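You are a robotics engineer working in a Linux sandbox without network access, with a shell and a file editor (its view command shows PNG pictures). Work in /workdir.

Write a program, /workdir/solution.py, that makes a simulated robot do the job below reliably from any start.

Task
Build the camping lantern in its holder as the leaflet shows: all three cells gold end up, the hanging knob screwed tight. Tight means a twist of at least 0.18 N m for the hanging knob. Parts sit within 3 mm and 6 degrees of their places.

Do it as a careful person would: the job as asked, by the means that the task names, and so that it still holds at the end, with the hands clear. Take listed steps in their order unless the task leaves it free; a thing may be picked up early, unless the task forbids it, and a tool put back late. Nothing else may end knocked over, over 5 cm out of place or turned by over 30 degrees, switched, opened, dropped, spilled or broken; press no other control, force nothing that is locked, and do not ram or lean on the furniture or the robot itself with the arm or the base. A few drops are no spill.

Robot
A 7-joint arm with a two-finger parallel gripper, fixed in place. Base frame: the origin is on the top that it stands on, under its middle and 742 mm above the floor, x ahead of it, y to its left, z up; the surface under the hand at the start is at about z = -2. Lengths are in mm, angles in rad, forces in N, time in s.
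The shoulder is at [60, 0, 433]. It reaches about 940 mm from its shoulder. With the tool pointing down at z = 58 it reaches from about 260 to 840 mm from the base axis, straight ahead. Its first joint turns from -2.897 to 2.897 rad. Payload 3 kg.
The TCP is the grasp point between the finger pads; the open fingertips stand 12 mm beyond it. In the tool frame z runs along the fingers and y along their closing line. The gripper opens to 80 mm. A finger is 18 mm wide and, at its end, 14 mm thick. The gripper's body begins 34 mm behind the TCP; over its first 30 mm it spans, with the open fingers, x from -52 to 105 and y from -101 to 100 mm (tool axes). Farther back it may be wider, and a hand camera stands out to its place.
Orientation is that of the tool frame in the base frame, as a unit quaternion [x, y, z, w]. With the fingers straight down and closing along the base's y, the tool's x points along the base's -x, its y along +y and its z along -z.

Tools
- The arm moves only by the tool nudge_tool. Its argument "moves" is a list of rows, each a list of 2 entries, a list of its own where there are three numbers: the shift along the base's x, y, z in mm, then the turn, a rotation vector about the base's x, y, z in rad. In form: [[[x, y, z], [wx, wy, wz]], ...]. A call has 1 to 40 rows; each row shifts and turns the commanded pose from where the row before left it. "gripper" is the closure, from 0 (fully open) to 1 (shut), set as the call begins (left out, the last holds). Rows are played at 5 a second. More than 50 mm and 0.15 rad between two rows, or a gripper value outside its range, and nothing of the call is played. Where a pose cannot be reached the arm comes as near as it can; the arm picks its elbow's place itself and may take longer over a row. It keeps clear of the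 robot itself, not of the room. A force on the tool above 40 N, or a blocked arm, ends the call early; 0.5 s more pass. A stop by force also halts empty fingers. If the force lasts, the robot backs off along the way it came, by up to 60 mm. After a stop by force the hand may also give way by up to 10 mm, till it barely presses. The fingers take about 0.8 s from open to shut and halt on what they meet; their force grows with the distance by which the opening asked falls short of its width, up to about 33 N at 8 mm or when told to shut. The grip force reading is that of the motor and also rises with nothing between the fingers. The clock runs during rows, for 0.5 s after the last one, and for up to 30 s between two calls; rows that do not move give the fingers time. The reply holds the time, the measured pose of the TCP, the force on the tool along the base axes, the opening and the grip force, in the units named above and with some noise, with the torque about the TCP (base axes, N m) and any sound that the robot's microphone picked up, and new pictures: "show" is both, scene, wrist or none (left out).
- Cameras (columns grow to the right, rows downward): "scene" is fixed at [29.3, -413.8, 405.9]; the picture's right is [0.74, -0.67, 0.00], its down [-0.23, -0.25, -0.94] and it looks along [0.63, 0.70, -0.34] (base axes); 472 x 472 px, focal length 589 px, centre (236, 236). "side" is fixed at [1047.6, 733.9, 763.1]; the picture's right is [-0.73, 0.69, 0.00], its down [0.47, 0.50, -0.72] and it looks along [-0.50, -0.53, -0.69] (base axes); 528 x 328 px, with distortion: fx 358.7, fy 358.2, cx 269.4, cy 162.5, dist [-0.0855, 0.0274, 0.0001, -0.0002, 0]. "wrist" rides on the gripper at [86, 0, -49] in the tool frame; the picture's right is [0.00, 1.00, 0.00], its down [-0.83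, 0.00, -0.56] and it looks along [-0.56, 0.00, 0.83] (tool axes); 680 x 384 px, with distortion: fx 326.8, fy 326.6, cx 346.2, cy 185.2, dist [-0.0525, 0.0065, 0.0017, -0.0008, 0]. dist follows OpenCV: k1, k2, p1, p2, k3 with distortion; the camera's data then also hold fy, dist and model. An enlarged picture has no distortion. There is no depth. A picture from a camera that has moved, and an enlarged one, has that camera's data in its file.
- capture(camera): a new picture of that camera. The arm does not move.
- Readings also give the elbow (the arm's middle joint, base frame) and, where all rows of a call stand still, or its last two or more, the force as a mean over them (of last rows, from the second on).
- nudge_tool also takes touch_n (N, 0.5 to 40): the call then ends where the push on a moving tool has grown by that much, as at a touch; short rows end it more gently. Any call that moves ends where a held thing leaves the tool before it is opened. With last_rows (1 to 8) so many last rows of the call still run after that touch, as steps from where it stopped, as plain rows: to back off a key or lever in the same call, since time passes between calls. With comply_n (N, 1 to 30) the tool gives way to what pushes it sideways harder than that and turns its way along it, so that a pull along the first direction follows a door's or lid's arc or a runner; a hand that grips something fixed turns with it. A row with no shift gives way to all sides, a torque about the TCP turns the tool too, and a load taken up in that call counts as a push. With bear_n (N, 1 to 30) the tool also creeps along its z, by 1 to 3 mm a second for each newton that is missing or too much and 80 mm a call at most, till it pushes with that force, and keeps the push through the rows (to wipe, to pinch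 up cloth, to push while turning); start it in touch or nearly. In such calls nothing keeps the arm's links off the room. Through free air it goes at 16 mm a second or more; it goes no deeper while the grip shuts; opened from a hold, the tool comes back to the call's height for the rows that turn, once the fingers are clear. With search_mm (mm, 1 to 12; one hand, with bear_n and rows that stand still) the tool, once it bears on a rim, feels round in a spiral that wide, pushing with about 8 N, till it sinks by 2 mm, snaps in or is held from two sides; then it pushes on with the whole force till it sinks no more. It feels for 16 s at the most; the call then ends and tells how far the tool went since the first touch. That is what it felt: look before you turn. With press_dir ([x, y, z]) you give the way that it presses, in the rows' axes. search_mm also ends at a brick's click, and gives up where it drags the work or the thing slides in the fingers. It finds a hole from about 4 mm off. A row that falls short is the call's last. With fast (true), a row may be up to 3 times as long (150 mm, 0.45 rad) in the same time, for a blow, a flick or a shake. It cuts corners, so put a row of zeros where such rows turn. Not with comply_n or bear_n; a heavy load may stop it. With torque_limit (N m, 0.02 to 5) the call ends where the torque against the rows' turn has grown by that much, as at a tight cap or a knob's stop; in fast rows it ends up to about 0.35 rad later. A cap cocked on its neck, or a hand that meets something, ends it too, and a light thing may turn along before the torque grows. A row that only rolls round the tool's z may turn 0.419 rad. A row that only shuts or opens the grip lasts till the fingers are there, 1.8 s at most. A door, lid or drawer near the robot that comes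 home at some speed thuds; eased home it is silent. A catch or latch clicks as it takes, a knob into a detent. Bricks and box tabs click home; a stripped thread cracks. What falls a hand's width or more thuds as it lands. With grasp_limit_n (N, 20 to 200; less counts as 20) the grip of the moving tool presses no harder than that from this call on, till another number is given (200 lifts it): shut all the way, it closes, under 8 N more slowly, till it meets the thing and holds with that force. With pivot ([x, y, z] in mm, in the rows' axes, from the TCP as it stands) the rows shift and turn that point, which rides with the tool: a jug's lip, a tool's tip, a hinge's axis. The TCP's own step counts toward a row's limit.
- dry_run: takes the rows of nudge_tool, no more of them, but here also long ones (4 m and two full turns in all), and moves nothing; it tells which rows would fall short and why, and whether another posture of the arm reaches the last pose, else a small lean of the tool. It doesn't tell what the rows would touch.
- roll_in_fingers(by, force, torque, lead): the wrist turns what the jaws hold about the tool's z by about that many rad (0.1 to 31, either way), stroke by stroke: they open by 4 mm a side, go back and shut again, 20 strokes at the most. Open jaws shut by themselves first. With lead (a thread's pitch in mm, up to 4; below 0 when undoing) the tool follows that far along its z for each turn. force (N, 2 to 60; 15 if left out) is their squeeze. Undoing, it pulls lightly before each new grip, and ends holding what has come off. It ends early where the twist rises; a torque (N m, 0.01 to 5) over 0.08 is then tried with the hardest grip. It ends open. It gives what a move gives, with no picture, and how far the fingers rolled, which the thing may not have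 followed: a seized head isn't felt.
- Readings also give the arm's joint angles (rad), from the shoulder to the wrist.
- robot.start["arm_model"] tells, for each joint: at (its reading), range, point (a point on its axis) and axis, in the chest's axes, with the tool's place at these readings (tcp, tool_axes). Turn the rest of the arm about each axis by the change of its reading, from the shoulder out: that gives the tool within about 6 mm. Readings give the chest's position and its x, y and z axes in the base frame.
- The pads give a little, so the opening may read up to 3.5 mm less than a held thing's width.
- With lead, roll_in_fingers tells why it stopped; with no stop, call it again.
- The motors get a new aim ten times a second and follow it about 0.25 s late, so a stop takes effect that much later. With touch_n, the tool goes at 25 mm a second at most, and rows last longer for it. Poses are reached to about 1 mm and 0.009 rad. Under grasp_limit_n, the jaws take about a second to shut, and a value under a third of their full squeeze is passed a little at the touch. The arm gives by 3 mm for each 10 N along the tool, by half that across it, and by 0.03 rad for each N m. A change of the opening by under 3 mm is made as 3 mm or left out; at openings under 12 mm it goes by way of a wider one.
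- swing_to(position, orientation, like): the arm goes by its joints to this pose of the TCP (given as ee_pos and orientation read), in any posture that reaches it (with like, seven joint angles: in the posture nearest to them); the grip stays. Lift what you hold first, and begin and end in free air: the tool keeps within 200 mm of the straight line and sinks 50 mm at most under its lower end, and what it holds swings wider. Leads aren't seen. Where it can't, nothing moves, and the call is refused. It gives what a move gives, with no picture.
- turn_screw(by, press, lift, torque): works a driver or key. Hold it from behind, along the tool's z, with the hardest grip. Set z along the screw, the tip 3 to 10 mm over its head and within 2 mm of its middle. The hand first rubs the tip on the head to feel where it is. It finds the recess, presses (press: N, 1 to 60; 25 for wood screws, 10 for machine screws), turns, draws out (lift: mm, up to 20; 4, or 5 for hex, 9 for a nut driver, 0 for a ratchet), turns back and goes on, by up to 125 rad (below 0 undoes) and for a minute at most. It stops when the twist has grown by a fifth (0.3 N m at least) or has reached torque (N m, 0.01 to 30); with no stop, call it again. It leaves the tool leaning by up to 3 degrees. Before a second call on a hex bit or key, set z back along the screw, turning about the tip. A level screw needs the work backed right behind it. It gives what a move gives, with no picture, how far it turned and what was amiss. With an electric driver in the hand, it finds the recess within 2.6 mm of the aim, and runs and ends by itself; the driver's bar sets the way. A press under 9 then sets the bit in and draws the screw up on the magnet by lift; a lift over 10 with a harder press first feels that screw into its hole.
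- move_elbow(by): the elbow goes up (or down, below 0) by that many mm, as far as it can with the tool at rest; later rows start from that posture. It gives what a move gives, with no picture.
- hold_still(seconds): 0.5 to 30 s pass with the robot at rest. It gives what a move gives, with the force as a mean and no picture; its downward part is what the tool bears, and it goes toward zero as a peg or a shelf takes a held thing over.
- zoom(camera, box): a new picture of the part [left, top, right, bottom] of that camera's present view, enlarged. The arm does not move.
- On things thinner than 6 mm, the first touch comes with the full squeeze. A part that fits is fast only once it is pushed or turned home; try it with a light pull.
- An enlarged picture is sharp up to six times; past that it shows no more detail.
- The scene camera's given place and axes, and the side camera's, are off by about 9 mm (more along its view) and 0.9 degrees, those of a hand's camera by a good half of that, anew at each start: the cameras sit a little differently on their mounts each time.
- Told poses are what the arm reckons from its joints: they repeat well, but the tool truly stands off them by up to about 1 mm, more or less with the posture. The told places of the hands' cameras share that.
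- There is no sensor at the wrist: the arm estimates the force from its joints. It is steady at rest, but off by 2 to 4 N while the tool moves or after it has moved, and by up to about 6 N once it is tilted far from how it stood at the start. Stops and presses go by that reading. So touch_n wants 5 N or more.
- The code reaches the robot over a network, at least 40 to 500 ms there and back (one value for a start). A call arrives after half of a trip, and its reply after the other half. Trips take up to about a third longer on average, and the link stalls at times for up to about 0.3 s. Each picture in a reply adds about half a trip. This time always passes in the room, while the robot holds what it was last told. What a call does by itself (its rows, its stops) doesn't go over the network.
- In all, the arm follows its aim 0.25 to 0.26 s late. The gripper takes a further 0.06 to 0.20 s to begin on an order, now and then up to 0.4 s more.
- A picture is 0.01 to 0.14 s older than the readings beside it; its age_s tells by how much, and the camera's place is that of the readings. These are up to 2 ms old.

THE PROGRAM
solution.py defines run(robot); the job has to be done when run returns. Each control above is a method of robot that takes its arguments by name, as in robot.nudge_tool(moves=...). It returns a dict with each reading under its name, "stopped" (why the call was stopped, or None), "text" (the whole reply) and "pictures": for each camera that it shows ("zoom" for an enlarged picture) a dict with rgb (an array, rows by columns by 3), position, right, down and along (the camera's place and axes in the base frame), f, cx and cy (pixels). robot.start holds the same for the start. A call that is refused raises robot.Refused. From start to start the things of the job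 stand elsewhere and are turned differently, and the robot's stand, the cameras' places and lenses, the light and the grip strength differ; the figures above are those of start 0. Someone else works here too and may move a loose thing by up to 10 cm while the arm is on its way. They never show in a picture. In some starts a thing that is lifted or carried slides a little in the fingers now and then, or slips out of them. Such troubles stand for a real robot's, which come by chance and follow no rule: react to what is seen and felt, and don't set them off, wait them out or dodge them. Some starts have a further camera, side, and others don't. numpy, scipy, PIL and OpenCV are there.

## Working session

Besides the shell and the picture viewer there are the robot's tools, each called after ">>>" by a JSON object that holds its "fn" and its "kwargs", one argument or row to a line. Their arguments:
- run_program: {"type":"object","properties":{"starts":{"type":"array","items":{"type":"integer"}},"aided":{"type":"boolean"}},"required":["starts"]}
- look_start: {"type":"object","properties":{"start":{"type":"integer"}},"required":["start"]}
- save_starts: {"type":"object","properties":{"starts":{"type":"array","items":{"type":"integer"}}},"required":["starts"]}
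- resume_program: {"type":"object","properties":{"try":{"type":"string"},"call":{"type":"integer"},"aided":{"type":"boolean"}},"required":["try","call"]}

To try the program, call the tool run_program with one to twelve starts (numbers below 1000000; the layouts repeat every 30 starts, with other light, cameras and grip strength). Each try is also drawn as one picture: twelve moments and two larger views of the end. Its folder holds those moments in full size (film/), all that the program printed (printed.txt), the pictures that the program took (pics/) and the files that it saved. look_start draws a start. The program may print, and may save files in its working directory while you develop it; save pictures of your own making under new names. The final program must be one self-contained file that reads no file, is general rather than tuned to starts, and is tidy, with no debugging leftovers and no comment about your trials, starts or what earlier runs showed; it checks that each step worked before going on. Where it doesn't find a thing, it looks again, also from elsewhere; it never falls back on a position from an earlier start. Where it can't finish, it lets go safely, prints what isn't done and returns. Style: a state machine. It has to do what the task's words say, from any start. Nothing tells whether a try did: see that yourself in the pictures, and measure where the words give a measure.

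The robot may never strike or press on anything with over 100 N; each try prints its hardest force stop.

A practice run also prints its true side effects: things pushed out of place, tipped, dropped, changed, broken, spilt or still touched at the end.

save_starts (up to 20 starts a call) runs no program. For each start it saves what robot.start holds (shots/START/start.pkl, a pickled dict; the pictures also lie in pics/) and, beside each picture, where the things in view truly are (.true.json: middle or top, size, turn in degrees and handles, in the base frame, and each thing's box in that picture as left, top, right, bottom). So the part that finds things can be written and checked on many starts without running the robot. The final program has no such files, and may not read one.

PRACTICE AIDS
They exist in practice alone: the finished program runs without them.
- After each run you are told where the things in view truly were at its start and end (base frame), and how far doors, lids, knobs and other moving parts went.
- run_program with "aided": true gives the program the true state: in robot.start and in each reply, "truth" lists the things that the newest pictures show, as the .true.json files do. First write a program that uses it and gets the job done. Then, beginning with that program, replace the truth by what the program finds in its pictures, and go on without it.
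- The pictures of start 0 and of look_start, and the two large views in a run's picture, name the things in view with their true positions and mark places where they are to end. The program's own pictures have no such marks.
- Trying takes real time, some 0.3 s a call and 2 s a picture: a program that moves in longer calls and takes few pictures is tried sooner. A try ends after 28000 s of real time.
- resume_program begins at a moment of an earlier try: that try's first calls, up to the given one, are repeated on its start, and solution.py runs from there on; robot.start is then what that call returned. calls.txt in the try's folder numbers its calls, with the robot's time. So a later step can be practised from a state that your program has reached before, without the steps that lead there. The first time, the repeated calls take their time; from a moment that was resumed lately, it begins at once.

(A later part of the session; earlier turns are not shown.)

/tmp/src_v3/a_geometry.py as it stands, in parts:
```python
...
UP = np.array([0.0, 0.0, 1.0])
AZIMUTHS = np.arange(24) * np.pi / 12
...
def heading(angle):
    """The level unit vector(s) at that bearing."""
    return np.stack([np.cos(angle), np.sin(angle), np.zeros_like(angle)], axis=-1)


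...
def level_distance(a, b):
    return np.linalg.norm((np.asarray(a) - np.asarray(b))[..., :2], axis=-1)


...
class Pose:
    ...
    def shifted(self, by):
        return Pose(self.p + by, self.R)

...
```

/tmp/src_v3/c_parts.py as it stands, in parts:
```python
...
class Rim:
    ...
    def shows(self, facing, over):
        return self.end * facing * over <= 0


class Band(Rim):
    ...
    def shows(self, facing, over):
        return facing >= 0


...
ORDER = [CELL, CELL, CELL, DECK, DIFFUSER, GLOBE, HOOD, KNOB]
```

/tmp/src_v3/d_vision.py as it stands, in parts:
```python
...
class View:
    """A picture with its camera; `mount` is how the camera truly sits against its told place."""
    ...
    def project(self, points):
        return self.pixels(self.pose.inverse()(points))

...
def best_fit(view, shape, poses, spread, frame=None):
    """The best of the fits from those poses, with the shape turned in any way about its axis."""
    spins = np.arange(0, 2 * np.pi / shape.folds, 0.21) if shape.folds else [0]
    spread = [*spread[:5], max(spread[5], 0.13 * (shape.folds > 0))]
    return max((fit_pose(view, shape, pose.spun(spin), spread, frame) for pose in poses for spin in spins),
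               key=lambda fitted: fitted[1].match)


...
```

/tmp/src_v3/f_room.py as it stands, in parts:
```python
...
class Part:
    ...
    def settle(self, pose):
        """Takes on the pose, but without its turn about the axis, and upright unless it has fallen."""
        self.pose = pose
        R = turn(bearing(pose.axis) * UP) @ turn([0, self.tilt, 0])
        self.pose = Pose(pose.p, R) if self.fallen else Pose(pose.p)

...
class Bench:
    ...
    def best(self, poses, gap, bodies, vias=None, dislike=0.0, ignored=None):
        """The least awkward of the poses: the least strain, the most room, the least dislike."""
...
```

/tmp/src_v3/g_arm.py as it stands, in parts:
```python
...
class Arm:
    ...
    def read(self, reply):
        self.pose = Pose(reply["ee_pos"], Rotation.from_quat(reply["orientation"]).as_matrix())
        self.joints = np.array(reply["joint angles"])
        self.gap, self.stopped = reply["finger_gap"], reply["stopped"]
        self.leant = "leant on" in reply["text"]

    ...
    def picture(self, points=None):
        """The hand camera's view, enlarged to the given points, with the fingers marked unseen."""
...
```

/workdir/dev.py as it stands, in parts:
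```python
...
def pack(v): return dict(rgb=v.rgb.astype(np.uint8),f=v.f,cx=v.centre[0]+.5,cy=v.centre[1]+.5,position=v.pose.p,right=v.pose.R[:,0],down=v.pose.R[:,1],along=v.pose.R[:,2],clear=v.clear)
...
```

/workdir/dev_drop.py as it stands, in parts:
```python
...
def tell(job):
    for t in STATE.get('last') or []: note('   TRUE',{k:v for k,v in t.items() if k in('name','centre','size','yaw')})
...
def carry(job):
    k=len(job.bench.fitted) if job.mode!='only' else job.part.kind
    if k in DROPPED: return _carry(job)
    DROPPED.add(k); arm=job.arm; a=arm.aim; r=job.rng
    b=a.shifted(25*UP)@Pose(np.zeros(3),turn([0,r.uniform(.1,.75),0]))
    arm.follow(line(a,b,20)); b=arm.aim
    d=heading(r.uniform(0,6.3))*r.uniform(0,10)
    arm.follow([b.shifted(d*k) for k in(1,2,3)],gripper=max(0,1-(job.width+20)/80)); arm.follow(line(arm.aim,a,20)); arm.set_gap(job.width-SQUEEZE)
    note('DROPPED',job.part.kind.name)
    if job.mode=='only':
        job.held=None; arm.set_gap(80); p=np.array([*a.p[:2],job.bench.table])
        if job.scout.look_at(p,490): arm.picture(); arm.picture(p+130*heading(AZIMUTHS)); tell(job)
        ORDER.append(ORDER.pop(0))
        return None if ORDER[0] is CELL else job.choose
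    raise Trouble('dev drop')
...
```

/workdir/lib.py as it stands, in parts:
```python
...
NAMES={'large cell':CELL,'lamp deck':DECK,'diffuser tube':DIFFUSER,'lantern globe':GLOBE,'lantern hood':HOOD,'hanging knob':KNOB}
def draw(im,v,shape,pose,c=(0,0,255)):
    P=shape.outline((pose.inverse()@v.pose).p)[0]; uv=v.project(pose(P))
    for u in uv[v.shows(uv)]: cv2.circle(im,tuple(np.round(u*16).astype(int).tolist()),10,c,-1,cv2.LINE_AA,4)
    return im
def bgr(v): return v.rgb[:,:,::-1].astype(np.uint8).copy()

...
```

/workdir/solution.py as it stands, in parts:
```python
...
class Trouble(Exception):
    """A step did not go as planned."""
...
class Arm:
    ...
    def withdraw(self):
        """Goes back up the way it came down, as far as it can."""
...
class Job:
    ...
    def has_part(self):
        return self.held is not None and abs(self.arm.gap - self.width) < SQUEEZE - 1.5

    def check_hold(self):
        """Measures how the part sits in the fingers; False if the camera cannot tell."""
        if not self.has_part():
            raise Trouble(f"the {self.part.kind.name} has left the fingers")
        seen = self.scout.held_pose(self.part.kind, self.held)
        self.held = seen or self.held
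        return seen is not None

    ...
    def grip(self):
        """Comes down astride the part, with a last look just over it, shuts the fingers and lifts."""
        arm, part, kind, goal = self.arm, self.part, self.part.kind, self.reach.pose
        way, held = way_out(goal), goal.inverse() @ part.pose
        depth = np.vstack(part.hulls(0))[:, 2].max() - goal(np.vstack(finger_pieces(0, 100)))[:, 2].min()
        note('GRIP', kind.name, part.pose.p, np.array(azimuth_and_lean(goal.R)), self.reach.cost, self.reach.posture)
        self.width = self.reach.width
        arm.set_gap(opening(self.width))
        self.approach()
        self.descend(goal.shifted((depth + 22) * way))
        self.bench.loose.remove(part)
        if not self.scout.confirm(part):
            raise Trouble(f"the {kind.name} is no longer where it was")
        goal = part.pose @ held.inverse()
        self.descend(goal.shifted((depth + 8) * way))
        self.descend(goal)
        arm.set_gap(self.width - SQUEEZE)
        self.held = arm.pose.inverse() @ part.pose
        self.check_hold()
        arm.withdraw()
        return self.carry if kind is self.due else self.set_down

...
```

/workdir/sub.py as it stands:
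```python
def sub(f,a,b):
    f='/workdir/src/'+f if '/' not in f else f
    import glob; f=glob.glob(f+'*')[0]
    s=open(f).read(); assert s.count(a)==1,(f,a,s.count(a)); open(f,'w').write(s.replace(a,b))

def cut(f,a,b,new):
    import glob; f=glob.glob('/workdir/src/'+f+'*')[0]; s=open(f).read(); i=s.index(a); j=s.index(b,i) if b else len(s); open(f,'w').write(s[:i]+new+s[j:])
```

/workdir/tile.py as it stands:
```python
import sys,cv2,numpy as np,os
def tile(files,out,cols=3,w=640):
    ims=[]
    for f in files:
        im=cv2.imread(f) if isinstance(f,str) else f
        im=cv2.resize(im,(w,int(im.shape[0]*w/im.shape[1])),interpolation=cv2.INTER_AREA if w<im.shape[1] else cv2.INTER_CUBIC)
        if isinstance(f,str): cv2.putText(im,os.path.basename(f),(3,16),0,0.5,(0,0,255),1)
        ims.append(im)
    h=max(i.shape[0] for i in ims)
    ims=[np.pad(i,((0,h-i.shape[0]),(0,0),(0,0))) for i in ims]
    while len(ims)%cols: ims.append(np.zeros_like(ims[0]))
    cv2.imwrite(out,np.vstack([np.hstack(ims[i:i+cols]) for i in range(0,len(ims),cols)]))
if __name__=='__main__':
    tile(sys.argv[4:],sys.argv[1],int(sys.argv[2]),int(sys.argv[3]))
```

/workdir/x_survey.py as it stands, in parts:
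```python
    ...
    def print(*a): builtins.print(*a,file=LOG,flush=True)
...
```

View /tmp/a.png

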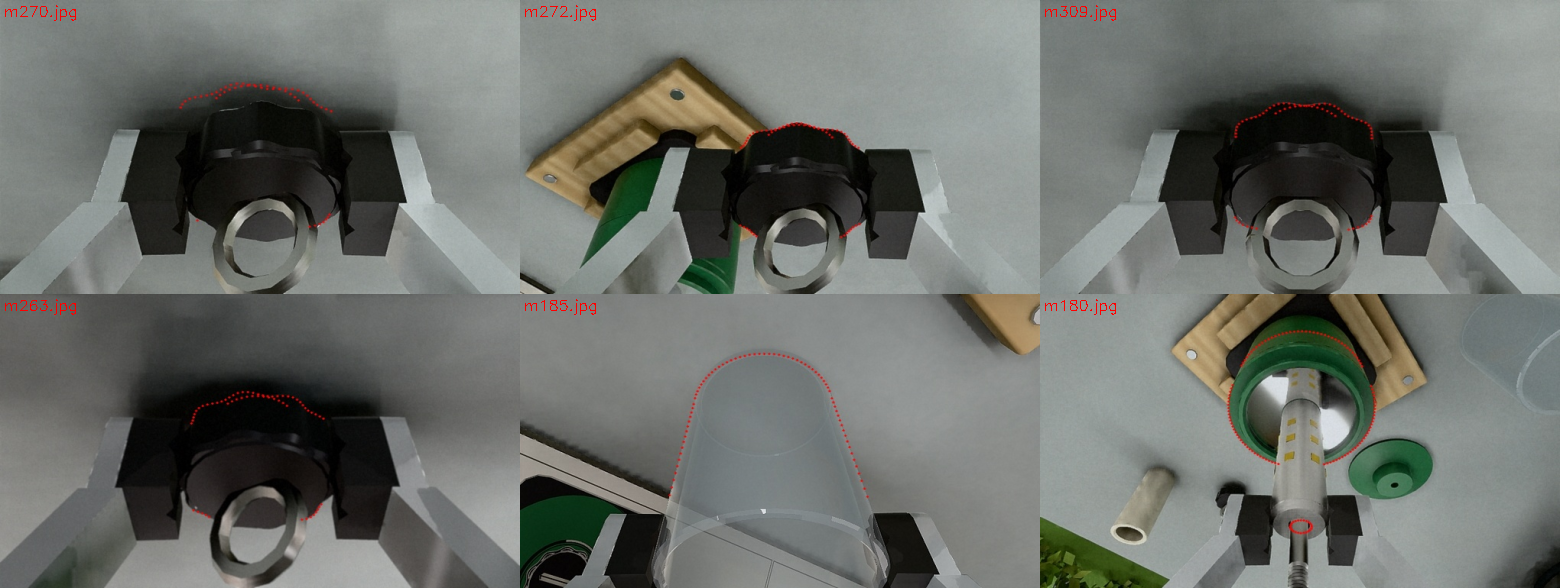

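```bash
cd /workdir; grep -A22 'FIT lamp deck' runs/023_start38/log.txt | sed 's/  */ /g' | cut -c1-260; grep -A22 'FIT lamp deck' runs/023_start31/log.txt | tail -16 | sed 's/  */ /g' | cut -c1-260; for s in 30 31 32 33 34 35 38 43 44 46 48 50; do echo $s $(grep -E 'DOWN|SEARCH' runs/023_start$s/log.txt | grep -v SETDOWN | sed 's/lamp //; s/ tube//; s/hanging //; s/\[/ /; s/\]/ /' | awk '{printf "%s%s %.0f ", ($1=="DOWN"?"| ":"S"), ($1=="DOWN"?substr($2,1,2):""), $5}'); done
```

```text
FIT lamp deck 1.63 0 [ 1.05 0.17 -0. 2.26 -0. 0.7 -2.09]
 route [228, 243, 266, 249] 26.07
 #172 swing 0 t278 [327.8 463.7 282.8] F [ 0.1 -1. -1.8] g 20.0 dq0.02 
 hold steady 0.90
 hold slid 0.90
 see 173 lamp deck [328.03 463.12 193.16] d(fwd,left,up) [ 0.02 -0.04 -0.03] tilt [ 0.08 -0.17] m0.90 w0.82 s0.95
STATE insert
 #174 nudge 2 t280 [327.8 463.6 274. ] F [-0.3 -0.8 -0.4] g 20.0 
 #175 nudge 4 {'touch_n': 7} t281 [327.9 463.8 261.9] F [ 0.5 -0.8 0. ] g 20.0 
 #176 nudge 40 {'touch_n': 6} t290 [328. 463.5 162.6] F [-0.3 -1.7 0. ] g 19.6 
 #177 nudge 13 {'touch_n': 6} t293 [328.3 463.6 141.4] F [-0.1 -1.1 1.4] g 19.6 stopped in row 11: touch
 DOWN lamp deck [0.44 0.18 4.54]
 #178 nudge 3 {'bear_n': 8, 'search_mm': 3, 'press_dir': [0, 0, -1]} t310 [328.8 464.2 141.3] F [-2.3 -1.4 5.8] g 19.8 the tool went since the first touch: [0.5, 0.5, 0.0]
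 SEARCH lamp deck [1.12 1.31 4.44]
 #179 nudge 2 t311 [329.8 463.5 144.3] F [-2.5 0.1 -1. ] g 19.8 
 hold steady 0.56
 hold slid 0.54
 hold slid 0.60
 see 180 lamp deck [329.32 463.37 51.06] d(fwd,left,up) [ 0.59 0.36 -3.65] tilt [0.12 0.3 ] m0.56 w0.12 s0.94
 #181 nudge 2 {'touch_n': 7} t312 [329.6 462.7 142.4] F [-2.2 -0.3 0.7] g 19.8 
 #182 nudge 4 {'touch_n': 6} t314 [329.8 463.5 141.9] F [-2.3 -0.7 1.2] g 19.8 stopped in row 3: touch
 DOWN lamp deck [ 1.36 -0.5 1.4 ]
STATE release
 #161 nudge 2 t266 [528. 133.9 273. ] F [ 1.4 -1. 1.2] g 19.8 
 #162 nudge 4 {'touch_n': 7} t267 [527.9 133.9 261.8] F [ 0.8 -0.1 0.8] g 19.8 
 #163 nudge 40 {'touch_n': 6} t271 [529. 133.6 222.8] F [ 1.2 0.7 -1.3] g 19.8 stopped in row 19: touch
 DOWN lamp deck [ 1.17 0.11 86.94]
 #164 nudge 3 {'bear_n': 8, 'search_mm': 3, 'press_dir': [0, 0, -1]} t281 [529.1 135.7 142.9] F [0.6 0.7 0.5] g 19.8 the tool went since the first touch: [0.3, 2.2, -80.1]
 SEARCH lamp deck [-0.28 -0.14 7.04]
 #165 nudge 2 t282 [529.2 135.7 148.9] F [ 1.1 0.8 -0.9] g 19.8 
 hold steady 0.67
 hold slid 0.68
 hold slid 0.68
 see 166 lamp deck [527.8 134.25 59.91] d(fwd,left,up) [-0.23 -0.25 0.03] tilt [-0.03 -1.84] m0.67 w0.24 s0.96
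 #167 nudge 1 {'touch_n': 7} t283 [528.1 133.8 148.9] F [2.8 1.3 0.2] g 19.8 
 #168 nudge 8 {'touch_n': 6} t285 [527.9 133.8 137. ] F [2.6 2.1 0. ] g 19.8 stopped in row 8: touch
 DOWN lamp deck [0.45 0.57 1.17]
STATE release
 #169 nudge 2 {'gripper': 0.64375} t287 [527.2 133.5 136.6] F [1.6 0.3 0.1] g 28.8 
30 | ce 1 | ce 31 S 1 | ce 1 | de 0 | di -0 | gl 0 | ho -0 | kn 5
31 | ce 5 | ce 34 S 5 | ce 33 S 4 | de 87 S 7 | de 1 | di 1 | gl 1 | ho 0 | kn 7
32 | ce 4 | ce 33 S 4 | ce 4 | de 0 | di 1 | gl 0 | ho 1 | kn 9 S 6
33 | ce 1 | ce 1 | ce 32 S 1 | de -0 | di 0 | gl -0 | ho -1 | kn 6
34 | ce 2 | ce 31 S 2 | ce 2 | de 0 | di -0 | gl -0 | ho 0 | kn 6
35 | ce 1 | ce 32 S 1 | ce 1 | de 0 | di 0 | gl 0 | ho -0 | kn 10 S 5
38 | ce 2 | ce 32 S 2 | ce 33 S 2 | de 5 S 4 | de 1 | di 0 | gl 0 | ho -0 | kn 6
43 | ce 2 | ce 32 S -0 | ce 3 | de 0 | di 0 | gl -0 | ho -0 | kn 6
44 | ce 0 | ce 31 S 1 | ce 1 | de -0 | di -0 | gl -0 | ho -1 | kn 8 S 6
46 | ce 2 | ce 2 | ce 32 S 3 | de 0 | di 0 | gl -0 | ho -0 | kn 6
48 | ce 3 | ce 34 S 3 | ce 34 S 3 | de 1 | di 1 | gl 0 | ho 1 | kn 10 S 7
50 | ce 1 | ce 1 | ce 32 S 2 | de 0 | di 0 | gl 0 | ho 0 | kn 6
```

```bash
cd /workdir; cat > e1.py <<'E'
from sub import *
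sub('i_','''        self.check_hold()
        arm.withdraw()
        return self.carry if''','''        if not self.has_part():
            raise Trouble(f"the fingers did not meet the {kind.name} as they should")
        arm.withdraw()
        self.check_hold()
        return self.carry if''')
E
python3 e1.py; cat build.sh; cat > final.sh <<'E'
#!/bin/bash
cd /workdir; cat src/*.py | grep -vE '^\s*(note\(|show\(|if zoomed: show\(|zoomed = )' > solution.py; python3 -c "import solution" && wc -l solution.py
E
chmod +x final.sh
grep -A8 DROPPED runs/022_start1/log.txt | grep -E 'DROPPED|TRUE' | head -8 | cut -c1-160; ls runs/022_start1/pics | sed -n '20,40p' | tr '\n' ' '
```

```text
#!/bin/bash
cd /workdir; cat src/*.py "$@" > solution.py; python3 -m py_compile solution.py
DROPPED lamp deck
   TRUE {'name': 'large cell', 'centre': [632.0, 253.0, 21.0], 'size': [26.0, 26.0, 50.0], 'yaw': -58.0}
   TRUE {'name': 'large cell', 'centre': [622.0, 53.0, 21.0], 'size': [26.0, 26.0, 50.0], 'yaw': -33.0}
   TRUE {'name': 'large cell', 'centre': [675.0, 43.0, 21.0], 'size': [26.0, 26.0, 50.0], 'yaw': -165.0}
   TRUE {'name': 'lamp deck', 'centre': [681.0, 286.0, 22.0], 'size': [80.0, 80.0, 90.0], 'yaw': 41.0}
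   TRUE {'name': 'diffuser tube', 'centre': [552.0, 48.0, 30.0], 'size': [30.0, 30.0, 67.0], 'yaw': -33.0}
DROPPED diffuser tube
   TRUE {'name': 'large cell', 'centre': [632.0, 253.0, 21.0], 'size': [26.0, 26.0, 50.0], 'yaw': -58.0}
026_zoom.png 031_zoom.json 031_zoom.png 036_zoom.json 036_zoom.png 038_zoom.json 038_zoom.png 042_zoom.json 042_zoom.png 043_zoom.json 043_zoom.png 044_zoom.json 044_zoom.png 045_zoom.json 045_zoom.png 046_zoom.json 046_zoom.png 047_zoom.json 047_zoom.png 048_zoom.json 048_zoom.png 
```

```bash
cd /workdir; cat > t_fallen.py <<'E'
from lib import *
def events(run):
    D=pickle.load(open(f'/workdir/runs/{run}/data.pkl','rb')); mount=Pose(*D['mount']); base=Pose(*D['base'])
    L=open(f'/workdir/runs/{run}/log.txt').read().split('\n'); out=[]
    for i,l in enumerate(L):
        if l.startswith('DROPPED'):
            kind=[k for k in ORDER if k.name==l[8:]][0]; T=[]; n=None
            for m in L[i+1:]:
                if m.startswith('STATE'): break
                if m.startswith('   #') and not T: n=int(m.split()[0][1:])
                if 'TRUE' in m: T.append(eval(m[8:]))
            T=[t for t in T if NAMES.get(t['name']) is kind]
            vs=[]
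            for k in (n+1,n+2):
                f=f'/workdir/runs/{run}/pics/{k:03d}_zoom.json'
                if os.path.exists(f):
                    j=json.load(open(f)); j['rgb']=cv2.imread(f[:-4]+'png')[:,:,::-1]; vs.append(View(j,mount))
            if T and len(vs)==2: out.append((run,kind,T[0],vs,base))
    return out
def all_events(pat='022'):
    return [e for r in sorted(glob.glob(f'/workdir/runs/{pat}_*')) if 'mode only' in open(r+'/printed.txt').read() for e in events(os.path.basename(r))]
def crop(v,c,im=None,r=70):
    im=bgr(v) if im is None else im; u=v.project(c); s=r*v.f/np.linalg.norm(v.pose.p-c)
    M=np.array([[150/s,0,150-u[0]*150/s],[0,150/s,150-u[1]*150/s]]); return cv2.warpAffine(im,M,(300,300),flags=cv2.INTER_CUBIC)
if __name__=='__main__':
  ims=[]
  for run,kind,t,vs,base in all_events(*sys.argv[1:]):
    c=np.array(t['centre']); z=base.p[2]; o=f'{run[9:]:3s}{kind.name[-6:]:7s} z{c[2]-z:5.1f}'; best=None
    for sp in (spot_standing,spot_lying):
        P=[Part(kind,p) for p in sp(vs[0],kind,z)]
        near=[k for k,p in enumerate(P) if level_distance(p.middle,c)<35]
        if not near: o+=' | -'; continue
        p=P[near[0]]; o+=' | #%d d%.0f t%.1f'%(near[0],level_distance(p.middle,c),p.tilt)
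        for v in vs:
            if not v.shows(v.project(c)): continue
            pose,fit=best_fit(v,kind,[p.pose],[5,5,1,0,0,.14*p.fallen]); p.settle(pose.shifted((p.pose.p-pose.p)*UP)); o+=' m%.2f'%fit.match
        o+=' e%.1f'%np.linalg.norm(p.middle-c)
        if best is None or fit.match>best[0]: best=(fit.match,p)
    ok=best and best[0]>.7 and np.linalg.norm(best[1].middle-c)<2.5
    if not ok or abs(c[2]-z-kind.height/2)>2: print(len(ims) if not ok else 'ok',o)
    v=vs[1] if vs[1].shows(v.project(c)) else vs[0]
    if not ok: ims.append(crop(v,c,draw(bgr(v),v,kind,best[1].pose) if best else None,kind.radius+35))
  tile(ims,'/tmp/o.jpg',5,300)
E
python3 t_fallen.py
```

```text
0 1  hood    z 10.6 | - | -Traceback (most recent call last):
  File "/workdir/t_fallen.py", line 41, in <module>
    v=vs[1] if vs[1].shows(v.project(c)) else vs[0]
                           ^
NameError: name 'v' is not defined. Did you mean: 'vs'?
```

View /tmp/o.jpg

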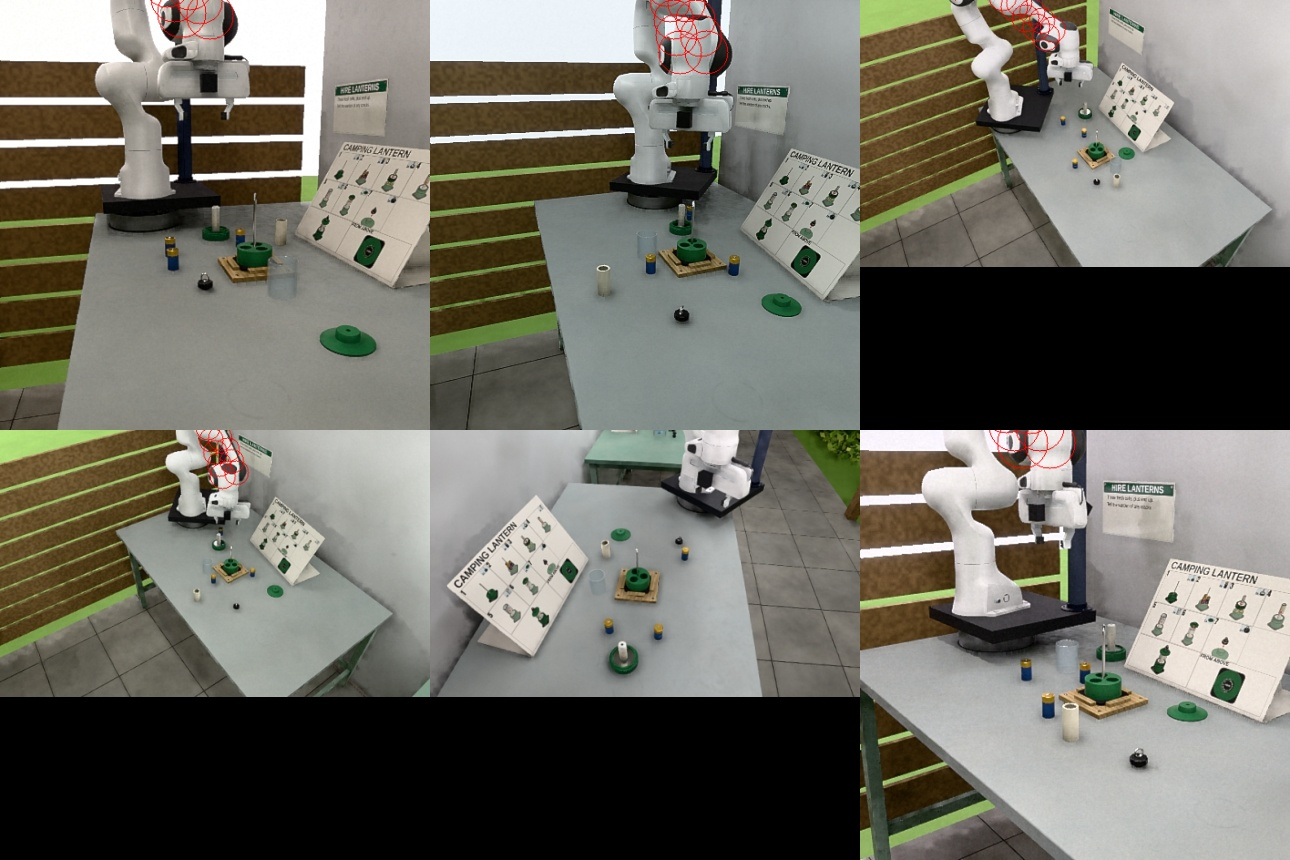

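```bash
cd /workdir; sed -i 's/vs\[1\].shows(v.project(c))/vs[1].shows(vs[1].project(c))/' t_fallen.py; rm /tmp/o.jpg; python3 t_fallen.py; grep -A12 DROPPED runs/022_start1/log.txt | grep '#' | head -4 | cut -c1-80; ls runs/022_start1/pics | grep -E '^0[56].*json' | tr '\n' ' '
```

```text
0 1  hood    z 10.6 | - | -
1 1  g knob  z 14.6 | - | -
2 23 hood    z 20.5 | - | -
   #67 nudge 2 {'gripper': 0.0} t83 [820.4 172.5 195. ] F [-2.3 -1.2 -0.2] g 79.
   #68 swing 0  t85 [819.6 129.5 395.8] F [ 2.3 -0.8 -0.6] g 79.7 dq0.00 
   #88 nudge 2 {'gripper': 0.0} t114 [551.8  48.  172.6] F [-1.1 -0.5  0.5] g 80
   #89 swing 0  t117 [598.2  46.3 258.8] F [-0.2 -0.3 -0.6] g 80.0 dq0.01 
050_zoom.json 051_zoom.json 056_zoom.json 057_zoom.json 062_zoom.json 068_zoom.json 
```

```bash
cd /workdir; python3 - <<'E'
s=open('dev_drop.py').read()
s=s.replace("arm.picture(); arm.picture(p+130*heading(AZIMUTHS)); tell(job)","SHOWN.append(dict(name='drop',n=STATE['n'],kind=job.part.kind.name,views=[pack(arm.picture()),pack(arm.picture(p+130*heading(AZIMUTHS)))],truth=STATE.get('last')))")
open('dev_drop.py','w').write(s)
E
./build.sh dev.py dev_x.py
```

```text
(no output)
```

>>> {"fn": "run_program", "kwargs": {
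  "starts": [36,37,39,40,41,42,45,47,49,51,52,53]
}}

```text
start 36: the program ran to its end; ended at 648 s after 266 calls; force stops 1, the hardest at 40 N; side effects: none; picture: runs/024_start36/film.png
truly, at the start (base frame, mm): large cell middle [601.0, 166.0, 19.0], turned -54.0 degrees; large cell middle [250.0, -1.0, 19.0], turned 79.0 degrees; large cell middle [369.0, 245.0, 19.0], turned 131.0 degrees; lamp deck middle [546.0, 69.0, 40.0], turned 7.0 degrees; diffuser tube middle [397.0, 334.0, 28.0], turned 7.0 degrees; lantern globe middle [630.0, 363.0, 29.0], turned -48.0 degrees; lantern hood middle [681.0, 481.0, 4.0], turned 53.0 degrees; hanging knob middle [537.0, 425.0, 11.0], turned 136.0 degrees; lantern base middle [484.0, 291.0, 88.0], turned 50.0 degrees
truly, at the end (base frame, mm): large cell middle [464.0, 284.0, 39.0], turned 109.0 degrees; large cell middle [488.0, 312.0, 39.0], turned 125.0 degrees; large cell middle [500.0, 278.0, 39.0], turned -177.0 degrees; lamp deck middle [484.0, 292.0, 94.0], turned 38.0 degrees; diffuser tube middle [484.0, 292.0, 104.0], turned -7.0 degrees; lantern globe middle [484.0, 292.0, 105.0], turned -47.0 degrees; lantern hood middle [484.0, 291.0, 150.0], turned 83.0 degrees; hanging knob middle [484.0, 291.0, 177.0], turned 130.0 degrees; lantern base middle [484.0, 291.0, 88.0], turned 51.0 degrees; lantern leaflet middle [236.0, 453.0, 127.0], turned 52.0 degrees
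The lantern is built.

start 37: the program ran to its end; ended at 556 s after 262 calls; force stops 0; side effects: none; picture: runs/024_start37/film.png
truly, at the start (base frame, mm): large cell middle [291.0, 423.0, 20.0], turned 90.0 degrees; large cell middle [-11.0, 305.0, 20.0], turned -92.0 degrees; large cell middle [69.0, 435.0, 20.0], turned 107.0 degrees; lamp deck middle [-108.0, 414.0, 40.0], turned -82.0 degrees; diffuser tube middle [376.0, 629.0, 28.0], turned -158.0 degrees; lantern globe middle [281.0, 619.0, 30.0], turned -162.0 degrees; lantern hood middle [163.0, 667.0, 5.0], turned -170.0 degrees; hanging knob middle [376.0, 539.0, 12.0], turned -164.0 degrees
truly, at the end (base frame, mm): large cell middle [178.0, 510.0, 40.0], turned -127.0 degrees; large cell middle [213.0, 499.0, 40.0], turned 175.0 degrees; large cell middle [204.0, 535.0, 40.0], turned 65.0 degrees; lamp deck middle [198.0, 515.0, 94.0], turned -143.0 degrees; diffuser tube middle [199.0, 515.0, 104.0], turned -142.0 degrees; lantern globe middle [199.0, 515.0, 106.0], turned -163.0 degrees; lantern hood middle [198.0, 514.0, 151.0], turned -179.0 degrees; hanging knob middle [198.0, 515.0, 178.0], turned 161.0 degrees; lantern base middle [198.0, 515.0, 88.0], turned 42.0 degrees
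The lantern is built.

start 39: the program ran to its end; ended at 951 s after 484 calls; force stops 0; side effects: none; picture: runs/024_start39/film.png
truly, at the start (base frame, mm): large cell middle [80.0, 612.0, 16.0], turned 117.0 degrees; large cell middle [134.0, 807.0, 16.0], turned -54.0 degrees; large cell middle [124.0, 655.0, 16.0], turned 108.0 degrees; lamp deck middle [193.0, 727.0, 36.0], turned 12.0 degrees; diffuser tube middle [326.0, 446.0, 25.0], turned -133.0 degrees; lantern globe middle [115.0, 351.0, 26.0], turned -163.0 degrees; lantern hood middle [243.0, 321.0, 1.0], turned 74.0 degrees; hanging knob middle [49.0, 555.0, 8.0], turned 163.0 degrees; lantern leaflet middle [514.0, 531.0, 124.0], turned -85.0 degrees
truly, at the end (base frame, mm): large cell middle [201.0, 556.0, 36.0], turned -85.0 degrees; large cell middle [172.0, 534.0, 36.0], turned -111.0 degrees; large cell middle [205.0, 519.0, 36.0], turned 56.0 degrees; lamp deck middle [192.0, 537.0, 90.0], turned 9.0 degrees; diffuser tube middle [192.0, 537.0, 101.0], turned -118.0 degrees; lantern globe middle [191.0, 536.0, 102.0], turned -162.0 degrees; lantern hood middle [192.0, 537.0, 147.0], turned 105.0 degrees; hanging knob middle [193.0, 537.0, 174.0], turned 96.0 degrees; lantern base middle [193.0, 537.0, 85.0], turned -85.0 degrees; lantern leaflet middle [514.0, 531.0, 124.0], turned -85.0 degrees
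grip: the cell is no longer where it was
set_down: a swing ended early (the held thing left the tool; the commanded pose is now the measured one)
grip: the way up ended early (stopped in row 5: the held thing left the tool; the commanded pose is now the measured one)
grip: the way up ended early (stopped in row 7: the held thing left the tool; the commanded pose is now the measured one)
grip: the way up ended early (stopped in row 5: the held thing left the tool; the commanded pose is now the measured one)
grip: the way up ended early (stopped in row 6: the held thing left the tool; the commanded pose is now the measured one)
The lantern is built.

start 40: the program ran to its end; ended at 724 s after 342 calls; force stops 0; side effects: none; picture: runs/024_start40/film.png
truly, at the start (base frame, mm): large cell middle [560.0, 193.0, 20.0], turned -12.0 degrees; large cell middle [155.0, 192.0, 20.0], turned 41.0 degrees; large cell middle [491.0, 394.0, 20.0], turned -29.0 degrees; lamp deck middle [269.0, 191.0, 40.0], turned 153.0 degrees; diffuser tube middle [691.0, 126.0, 29.0], turned -89.0 degrees; lantern globe middle [477.0, 151.0, 30.0], turned 132.0 degrees; lantern hood middle [593.0, 514.0, 5.0], turned -44.0 degrees; hanging knob middle [721.0, 322.0, 12.0], turned -177.0 degrees; lantern base middle [466.0, 276.0, 89.0], turned 41.0 degrees
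truly, at the end (base frame, mm): large cell middle [472.0, 296.0, 40.0], turned 79.0 degrees; large cell middle [480.0, 260.0, 40.0], turned -8.0 degrees; large cell middle [445.0, 272.0, 40.0], turned 130.0 degrees; lamp deck middle [465.0, 276.0, 94.0], turned 124.0 degrees; diffuser tube middle [465.0, 276.0, 105.0], turned -74.0 degrees; lantern globe middle [465.0, 276.0, 106.0], turned -19.0 degrees; lantern hood middle [465.0, 276.0, 151.0], turned -29.0 degrees; hanging knob middle [466.0, 276.0, 178.0], turned -168.0 degrees; lantern base middle [466.0, 276.0, 89.0], turned 42.0 degrees
insert: the way down is not free (stopped in row 7: the held thing left the tool; the commanded pose is now the measured one)
carry: a swing ended early (the held thing left the tool; the commanded pose is now the measured one)
The lantern is built.

start 41: the program ran to its end; ended at 762 s after 351 calls; force stops 0; side effects: none; picture: runs/024_start41/film.png
truly, at the start (base frame, mm): large cell middle [578.0, 273.0, 20.0], turned 98.0 degrees; large cell middle [285.0, 193.0, 20.0], turned 10.0 degrees; large cell middle [246.0, 346.0, 20.0], turned 111.0 degrees; lamp deck middle [150.0, 397.0, 40.0], turned -90.0 degrees; diffuser tube middle [308.0, 310.0, 28.0], turned 94.0 degrees; lantern globe middle [575.0, 86.0, 30.0], turned -43.0 degrees; lantern hood middle [773.0, 319.0, 5.0], turned 159.0 degrees; hanging knob middle [490.0, 404.0, 12.0], turned 164.0 degrees; lantern base middle [447.0, 272.0, 88.0], turned 1.0 degrees
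truly, at the end (base frame, mm): large cell middle [429.0, 283.0, 40.0], turned 179.0 degrees; large cell middle [448.0, 251.0, 40.0], turned -28.0 degrees; large cell middle [466.0, 282.0, 40.0], turned 65.0 degrees; lamp deck middle [448.0, 272.0, 94.0], turned -136.0 degrees; diffuser tube middle [448.0, 273.0, 104.0], turned 74.0 degrees; lantern globe middle [447.0, 272.0, 106.0], turned -9.0 degrees; lantern hood middle [447.0, 273.0, 151.0], turned -169.0 degrees; hanging knob middle [447.0, 272.0, 178.0], turned 116.0 degrees; lantern base middle [447.0, 272.0, 88.0], turned -1.0 degrees; lantern leaflet middle [387.0, 591.0, 128.0], turned -9.0 degrees
grip: the cell is no longer where it was
carry: a swing ended early (the held thing left the tool; the commanded pose is now the measured one)
grip: the way up ended early (stopped in row 6: the held thing left the tool; the commanded pose is now the measured one)
The lantern is built.

start 42: the program ran to its end; ended at 617 s after 265 calls; force stops 0; side effects: none; picture: runs/024_start42/film.png
truly, at the start (base frame, mm): large cell middle [442.0, 27.0, 21.0], turned -162.0 degrees; large cell middle [394.0, 274.0, 21.0], turned -31.0 degrees; large cell middle [417.0, 127.0, 21.0], turned -21.0 degrees; lamp deck middle [318.0, 274.0, 42.0], turned 91.0 degrees; diffuser tube middle [811.0, -69.0, 30.0], turned 112.0 degrees; lantern globe middle [684.0, 245.0, 31.0], turned -92.0 degrees; lantern hood middle [866.0, 141.0, 6.0], turned -34.0 degrees; hanging knob middle [815.0, 20.0, 13.0], turned -29.0 degrees; lantern base middle [570.0, 130.0, 90.0], turned -4.0 degrees
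truly, at the end (base frame, mm): large cell middle [552.0, 141.0, 41.0], turned 34.0 degrees; large cell middle [569.0, 109.0, 41.0], turned -81.0 degrees; large cell middle [589.0, 139.0, 41.0], turned 81.0 degrees; lamp deck middle [570.0, 130.0, 96.0], turned 65.0 degrees; diffuser tube middle [570.0, 130.0, 106.0], turned 127.0 degrees; lantern globe middle [571.0, 130.0, 107.0], turned -107.0 degrees; lantern hood middle [570.0, 130.0, 152.0], turned 86.0 degrees; hanging knob middle [570.0, 130.0, 179.0], turned -51.0 degrees; lantern base middle [570.0, 130.0, 90.0], turned -3.0 degrees; lantern leaflet middle [666.0, 422.0, 129.0], turned -7.0 degrees
The lantern is built.

start 45: the program ran to its end; ended at 966 s after 386 calls; force stops 0; side effects: none; picture: runs/024_start45/film.png
truly, at the start (base frame, mm): large cell middle [457.0, 568.0, 18.0], turned -19.0 degrees; large cell middle [22.0, 304.0, 18.0], turned -74.0 degrees; large cell middle [93.0, 519.0, 18.0], turned -31.0 degrees; lamp deck middle [-5.0, 425.0, 38.0], turned -61.0 degrees; diffuser tube middle [361.0, 466.0, 27.0], turned 146.0 degrees; lantern globe middle [187.0, 411.0, 28.0], turned -110.0 degrees; lantern hood middle [346.0, 715.0, 3.0], turned 42.0 degrees; hanging knob middle [363.0, 585.0, 10.0], turned -69.0 degrees; lantern base middle [241.0, 557.0, 87.0], turned 49.0 degrees
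truly, at the end (base frame, mm): large cell middle [245.0, 578.0, 38.0], turned 93.0 degrees; large cell middle [257.0, 543.0, 38.0], turned 138.0 degrees; large cell middle [221.0, 550.0, 38.0], turned 124.0 degrees; lamp deck middle [240.0, 556.0, 92.0], turned -92.0 degrees; diffuser tube middle [240.0, 556.0, 103.0], turned 1.0 degrees; lantern globe middle [240.0, 556.0, 104.0], turned -109.0 degrees; lantern hood middle [241.0, 557.0, 149.0], turned 42.0 degrees; hanging knob middle [241.0, 557.0, 176.0], turned -100.0 degrees; lantern base middle [241.0, 557.0, 87.0], turned 49.0 degrees; lantern leaflet middle [3.0, 752.0, 126.0], turned 55.0 degrees
grip: the cell is no longer where it was
grip: the way up ended early (stopped in row 5: the held thing left the tool; the commanded pose is now the measured one)
grip: the way up ended early (stopped in row 6: the held thing left the tool; the commanded pose is now the measured one)
The lantern is built.

start 47: the program ran to its end; ended at 596 s after 260 calls; force stops 1, the hardest at 40 N; side effects: none; picture: runs/024_start47/film.png
truly, at the start (base frame, mm): large cell middle [559.0, 232.0, 17.0], turned 162.0 degrees; large cell middle [271.0, 381.0, 17.0], turned -77.0 degrees; large cell middle [318.0, 232.0, 17.0], turned 1.0 degrees; lamp deck middle [192.0, 278.0, 37.0], turned 153.0 degrees; diffuser tube middle [437.0, 426.0, 25.0], turned 40.0 degrees; lantern globe middle [612.0, 325.0, 27.0], turned -104.0 degrees; lantern hood middle [738.0, 309.0, 2.0], turned 37.0 degrees; hanging knob middle [561.0, 114.0, 9.0], turned -166.0 degrees; lantern base middle [437.0, 285.0, 85.0], turned 2.0 degrees; lantern leaflet middle [458.0, 605.0, 125.0], turned 3.0 degrees
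truly, at the end (base frame, mm): large cell middle [418.0, 295.0, 37.0], turned 31.0 degrees; large cell middle [437.0, 264.0, 37.0], turned -172.0 degrees; large cell middle [455.0, 296.0, 37.0], turned 107.0 degrees; lamp deck middle [437.0, 285.0, 91.0], turned 124.0 degrees; diffuser tube middle [438.0, 285.0, 101.0], turned 24.0 degrees; lantern globe middle [438.0, 285.0, 103.0], turned -106.0 degrees; lantern hood middle [436.0, 285.0, 148.0], turned 51.0 degrees; hanging knob middle [437.0, 285.0, 175.0], turned 172.0 degrees; lantern base middle [437.0, 285.0, 85.0], turned 1.0 degrees; lantern leaflet middle [458.0, 605.0, 125.0], turned 3.0 degrees
The lantern is built.

start 49: the program ran to its end; ended at 586 s after 264 calls; force stops 0; side effects: none; picture: runs/024_start49/film.png
truly, at the start (base frame, mm): large cell middle [379.0, 188.0, 16.0], turned -34.0 degrees; large cell middle [275.0, 285.0, 16.0], turned 168.0 degrees; large cell middle [246.0, 385.0, 16.0], turned 36.0 degrees; lamp deck middle [318.0, 70.0, 36.0], turned -51.0 degrees; diffuser tube middle [694.0, 357.0, 25.0], turned -19.0 degrees; lantern globe middle [476.0, 466.0, 26.0], turned -24.0 degrees; lantern hood middle [622.0, 148.0, 1.0], turned -134.0 degrees; hanging knob middle [465.0, 150.0, 8.0], turned -172.0 degrees; lantern base middle [440.0, 283.0, 85.0], turned 2.0 degrees; lantern leaflet middle [449.0, 621.0, 124.0], turned 0.0 degrees
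truly, at the end (base frame, mm): large cell middle [459.0, 295.0, 36.0], turned 41.0 degrees; large cell middle [441.0, 262.0, 36.0], turned 18.0 degrees; large cell middle [422.0, 294.0, 36.0], turned 133.0 degrees; lamp deck middle [441.0, 284.0, 90.0], turned 113.0 degrees; diffuser tube middle [440.0, 284.0, 101.0], turned -22.0 degrees; lantern globe middle [441.0, 284.0, 102.0], turned -40.0 degrees; lantern hood middle [441.0, 283.0, 147.0], turned -120.0 degrees; hanging knob middle [440.0, 283.0, 174.0], turned 136.0 degrees; lantern base middle [440.0, 283.0, 85.0], turned 1.0 degrees; lantern leaflet middle [449.0, 621.0, 124.0], turned 0.0 degrees
The lantern is built.

start 51: the program ran to its end; ended at 646 s after 296 calls; force stops 0; side effects: none; picture: runs/024_start51/film.png
truly, at the start (base frame, mm): large cell middle [393.0, 148.0, 16.0], turned 68.0 degrees; large cell middle [215.0, 46.0, 16.0], turned 25.0 degrees; large cell middle [376.0, 287.0, 16.0], turned 176.0 degrees; lamp deck middle [251.0, 201.0, 36.0], turned 169.0 degrees; diffuser tube middle [622.0, 263.0, 24.0], turned -2.0 degrees; lantern globe middle [738.0, 265.0, 26.0], turned 96.0 degrees; lantern hood middle [691.0, 160.0, 1.0], turned -99.0 degrees; hanging knob middle [663.0, -53.0, 8.0], turned 23.0 degrees; lantern leaflet middle [490.0, 497.0, 123.0], turned 2.0 degrees; lantern base middle [514.0, 163.0, 84.0], turned -4.0 degrees
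truly, at the end (base frame, mm): large cell middle [533.0, 172.0, 36.0], turned -2.0 degrees; large cell middle [496.0, 174.0, 36.0], turned -172.0 degrees; large cell middle [512.0, 141.0, 36.0], turned 101.0 degrees; lamp deck middle [514.0, 163.0, 90.0], turned 154.0 degrees; diffuser tube middle [514.0, 162.0, 100.0], turned -1.0 degrees; lantern globe middle [514.0, 163.0, 102.0], turned 97.0 degrees; lantern hood middle [513.0, 163.0, 147.0], turned -80.0 degrees; hanging knob middle [513.0, 163.0, 174.0], turned 14.0 degrees; lantern base middle [513.0, 163.0, 84.0], turned -4.0 degrees
carry: a swing ended early (the held thing left the tool; the commanded pose is now the measured one)
The lantern is built.

start 52: the program ran to its end; ended at 704 s after 355 calls; force stops 0; side effects: none; picture: runs/024_start52/film.png
truly, at the start (base frame, mm): large cell middle [296.0, -569.0, 24.0], turned 175.0 degrees; large cell middle [342.0, -761.0, 24.0], turned -164.0 degrees; large cell middle [94.0, -349.0, 24.0], turned -178.0 degrees; lamp deck middle [20.0, -785.0, 45.0], turned -14.0 degrees; diffuser tube middle [357.0, -326.0, 33.0], turned 168.0 degrees; lantern globe middle [163.0, -365.0, 34.0], turned 147.0 degrees; lantern hood middle [159.0, -205.0, 9.0], turned 75.0 degrees; hanging knob middle [240.0, -348.0, 16.0], turned 0.0 degrees; lantern base middle [172.0, -502.0, 93.0], turned 88.0 degrees
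truly, at the end (base frame, mm): large cell middle [161.0, -521.0, 44.0], turned 165.0 degrees; large cell middle [162.0, -484.0, 44.0], turned -88.0 degrees; large cell middle [194.0, -503.0, 44.0], turned -35.0 degrees; lamp deck middle [172.0, -502.0, 99.0], turned 2.0 degrees; diffuser tube middle [172.0, -503.0, 109.0], turned 142.0 degrees; lantern globe middle [172.0, -502.0, 110.0], turned -73.0 degrees; lantern hood middle [172.0, -502.0, 155.0], turned 139.0 degrees; hanging knob middle [172.0, -502.0, 182.0], turned -50.0 degrees; lantern base middle [172.0, -502.0, 93.0], turned 89.0 degrees; lantern leaflet middle [-80.0, -440.0, 132.0], turned 77.0 degrees
grip: the way up ended early (stopped in row 6: the held thing left the tool; the commanded pose is now the measured one)
The lantern is built.

start 53: the program ran to its end; ended at 688 s after 276 calls; force stops 1, the hardest at 40 N; side effects: none; picture: runs/024_start53/film.png
truly, at the start (base frame, mm): large cell middle [299.0, 546.0, 16.0], turned -85.0 degrees; large cell middle [463.0, 377.0, 16.0], turned -49.0 degrees; large cell middle [381.0, 491.0, 16.0], turned -126.0 degrees; lamp deck middle [458.0, 709.0, 36.0], turned 136.0 degrees; diffuser tube middle [249.0, 506.0, 24.0], turned 101.0 degrees; lantern globe middle [60.0, 422.0, 26.0], turned -1.0 degrees; lantern hood middle [231.0, 293.0, 1.0], turned 42.0 degrees; hanging knob middle [143.0, 372.0, 8.0], turned -126.0 degrees; lantern base middle [306.0, 407.0, 84.0], turned -141.0 degrees
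truly, at the end (base frame, mm): large cell middle [298.0, 387.0, 36.0], turned 126.0 degrees; large cell middle [326.0, 410.0, 36.0], turned -125.0 degrees; large cell middle [292.0, 423.0, 36.0], turned -25.0 degrees; lamp deck middle [305.0, 407.0, 90.0], turned 16.0 degrees; diffuser tube middle [305.0, 407.0, 100.0], turned 87.0 degrees; lantern globe middle [306.0, 408.0, 102.0], turned -31.0 degrees; lantern hood middle [305.0, 407.0, 147.0], turned 43.0 degrees; hanging knob middle [305.0, 407.0, 174.0], turned -175.0 degrees; lantern base middle [305.0, 407.0, 84.0], turned -142.0 degrees; lantern leaflet middle [521.0, 204.0, 123.0], turned -132.0 degrees
grip: the cell is no longer where it was
The lantern is built.
```

```bash
cd /workdir; cat > slips.sh <<'E'
#!/bin/bash
for f in "$@"; do awk -v f=${f##*start} '/^GRIP/{g=$0} /^   #.*left the tool/{l=$0; w=1} /^(FOUND|VERIFY)/{ if(w){ split(g,a,"]"); split(l,b,"]"); sub(/.*\[/,"",b[1]); print f, a[1] "]" a[2] "] at [" b[1] "] ->", $0; w=0}}' $f/log.txt; done | sed 's/  */ /g; s/\([0-9][0-9]\)\.[0-9]*/\1/g'
E
chmod +x slips.sh; ./slips.sh runs/023_* runs/024_*; python3 - <<'E'
import re,glob
from tile import tile
fs=[]
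for r in ['023_start31','023_start38','024_start39','024_start40','024_start41','024_start45','024_start51','024_start52']:
    L=open(f'runs/{r}/log.txt').read().split('\n')
    n=[L[i-1].split()[1] for i,l in enumerate(L) if l.startswith('VERIFY cell')][-1]
    fs.append(f'runs/{r}/m{int(n):03d}.jpg')
tile(fs,'/tmp/o.jpg',4,260)
E
```

```text
31 GRIP cell [674 42 -7.11] [2.88 0.7 ] at [679 41 149] -> FOUND cell [674 42 -7.11] 0.0
38 GRIP lamp deck [304 742 -6.79] [2.62 0. ] at [304 741 171] -> FOUND lamp deck [297 729 -6.79] 0.0
39 GRIP cell [ 71 670 -9.24] [-0. 0.] at [ 18 435 150] -> FOUND cell [ 74 291 3.76] 1.57
39 GRIP globe [ 18 436 -9.24] [0.52 0. ] at [ 17 436 125] -> FOUND globe [ 17 436 -9.24] 0.0
39 GRIP globe [ 18 435 -9.24] [0.52 0. ] at [ 17 435 155] -> FOUND globe [ 8.17 539 19] 1.57
39 GRIP globe [ 7.85 539 19] [-1.42 -0.74] at [ 18 469 95] -> FOUND globe [-44 528 19] 1.57
39 GRIP hanging knob [ 48 555 -9.24] [0.26 0. ] at [ 48 554 99] -> FOUND hanging knob [ 48 554 -9.24] 0.0
40 GRIP cell [560 192 -4.3 ] [3.14 0.7 ] at [418 271 134] -> FOUND cell [281 249 8.7] 1.57
40 GRIP globe [477 151 -4.3 ] [1.57 0. ] at [478 151 289 ] -> FOUND globe [583 119 24 ] 1.57
41 GRIP cell [246 346 -5.38] [-2.09 0.7 ] at [399 345 194] -> FOUND cell [234 452 7.62] 1.57
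41 GRIP globe [575 85 -5.38] [-0. 0.] at [575 85 146] -> FOUND globe [582 106 -5.38] 0.0
45 GRIP cell [454 467 -6.85] [-2.88 0.7 ] at [460 469 99] -> FOUND cell [457 474 6.15] 1.57
45 GRIP diffuser tube [361 465 -6.85] [-0. 0.] at [361 464 170] -> FOUND diffuser tube [391 477 8.15] 1.57
51 GRIP cell [392 148 -9.51] [1.31 0.7 ] at [392 144 193] -> FOUND cell [369 194 -9.51] 0.0
52 GRIP cell [ 295 -568 -0.97] [1.31 0.7 ] at [ 294 -573 123] -> FOUND cell [ 500 -292 12] 1.57
```

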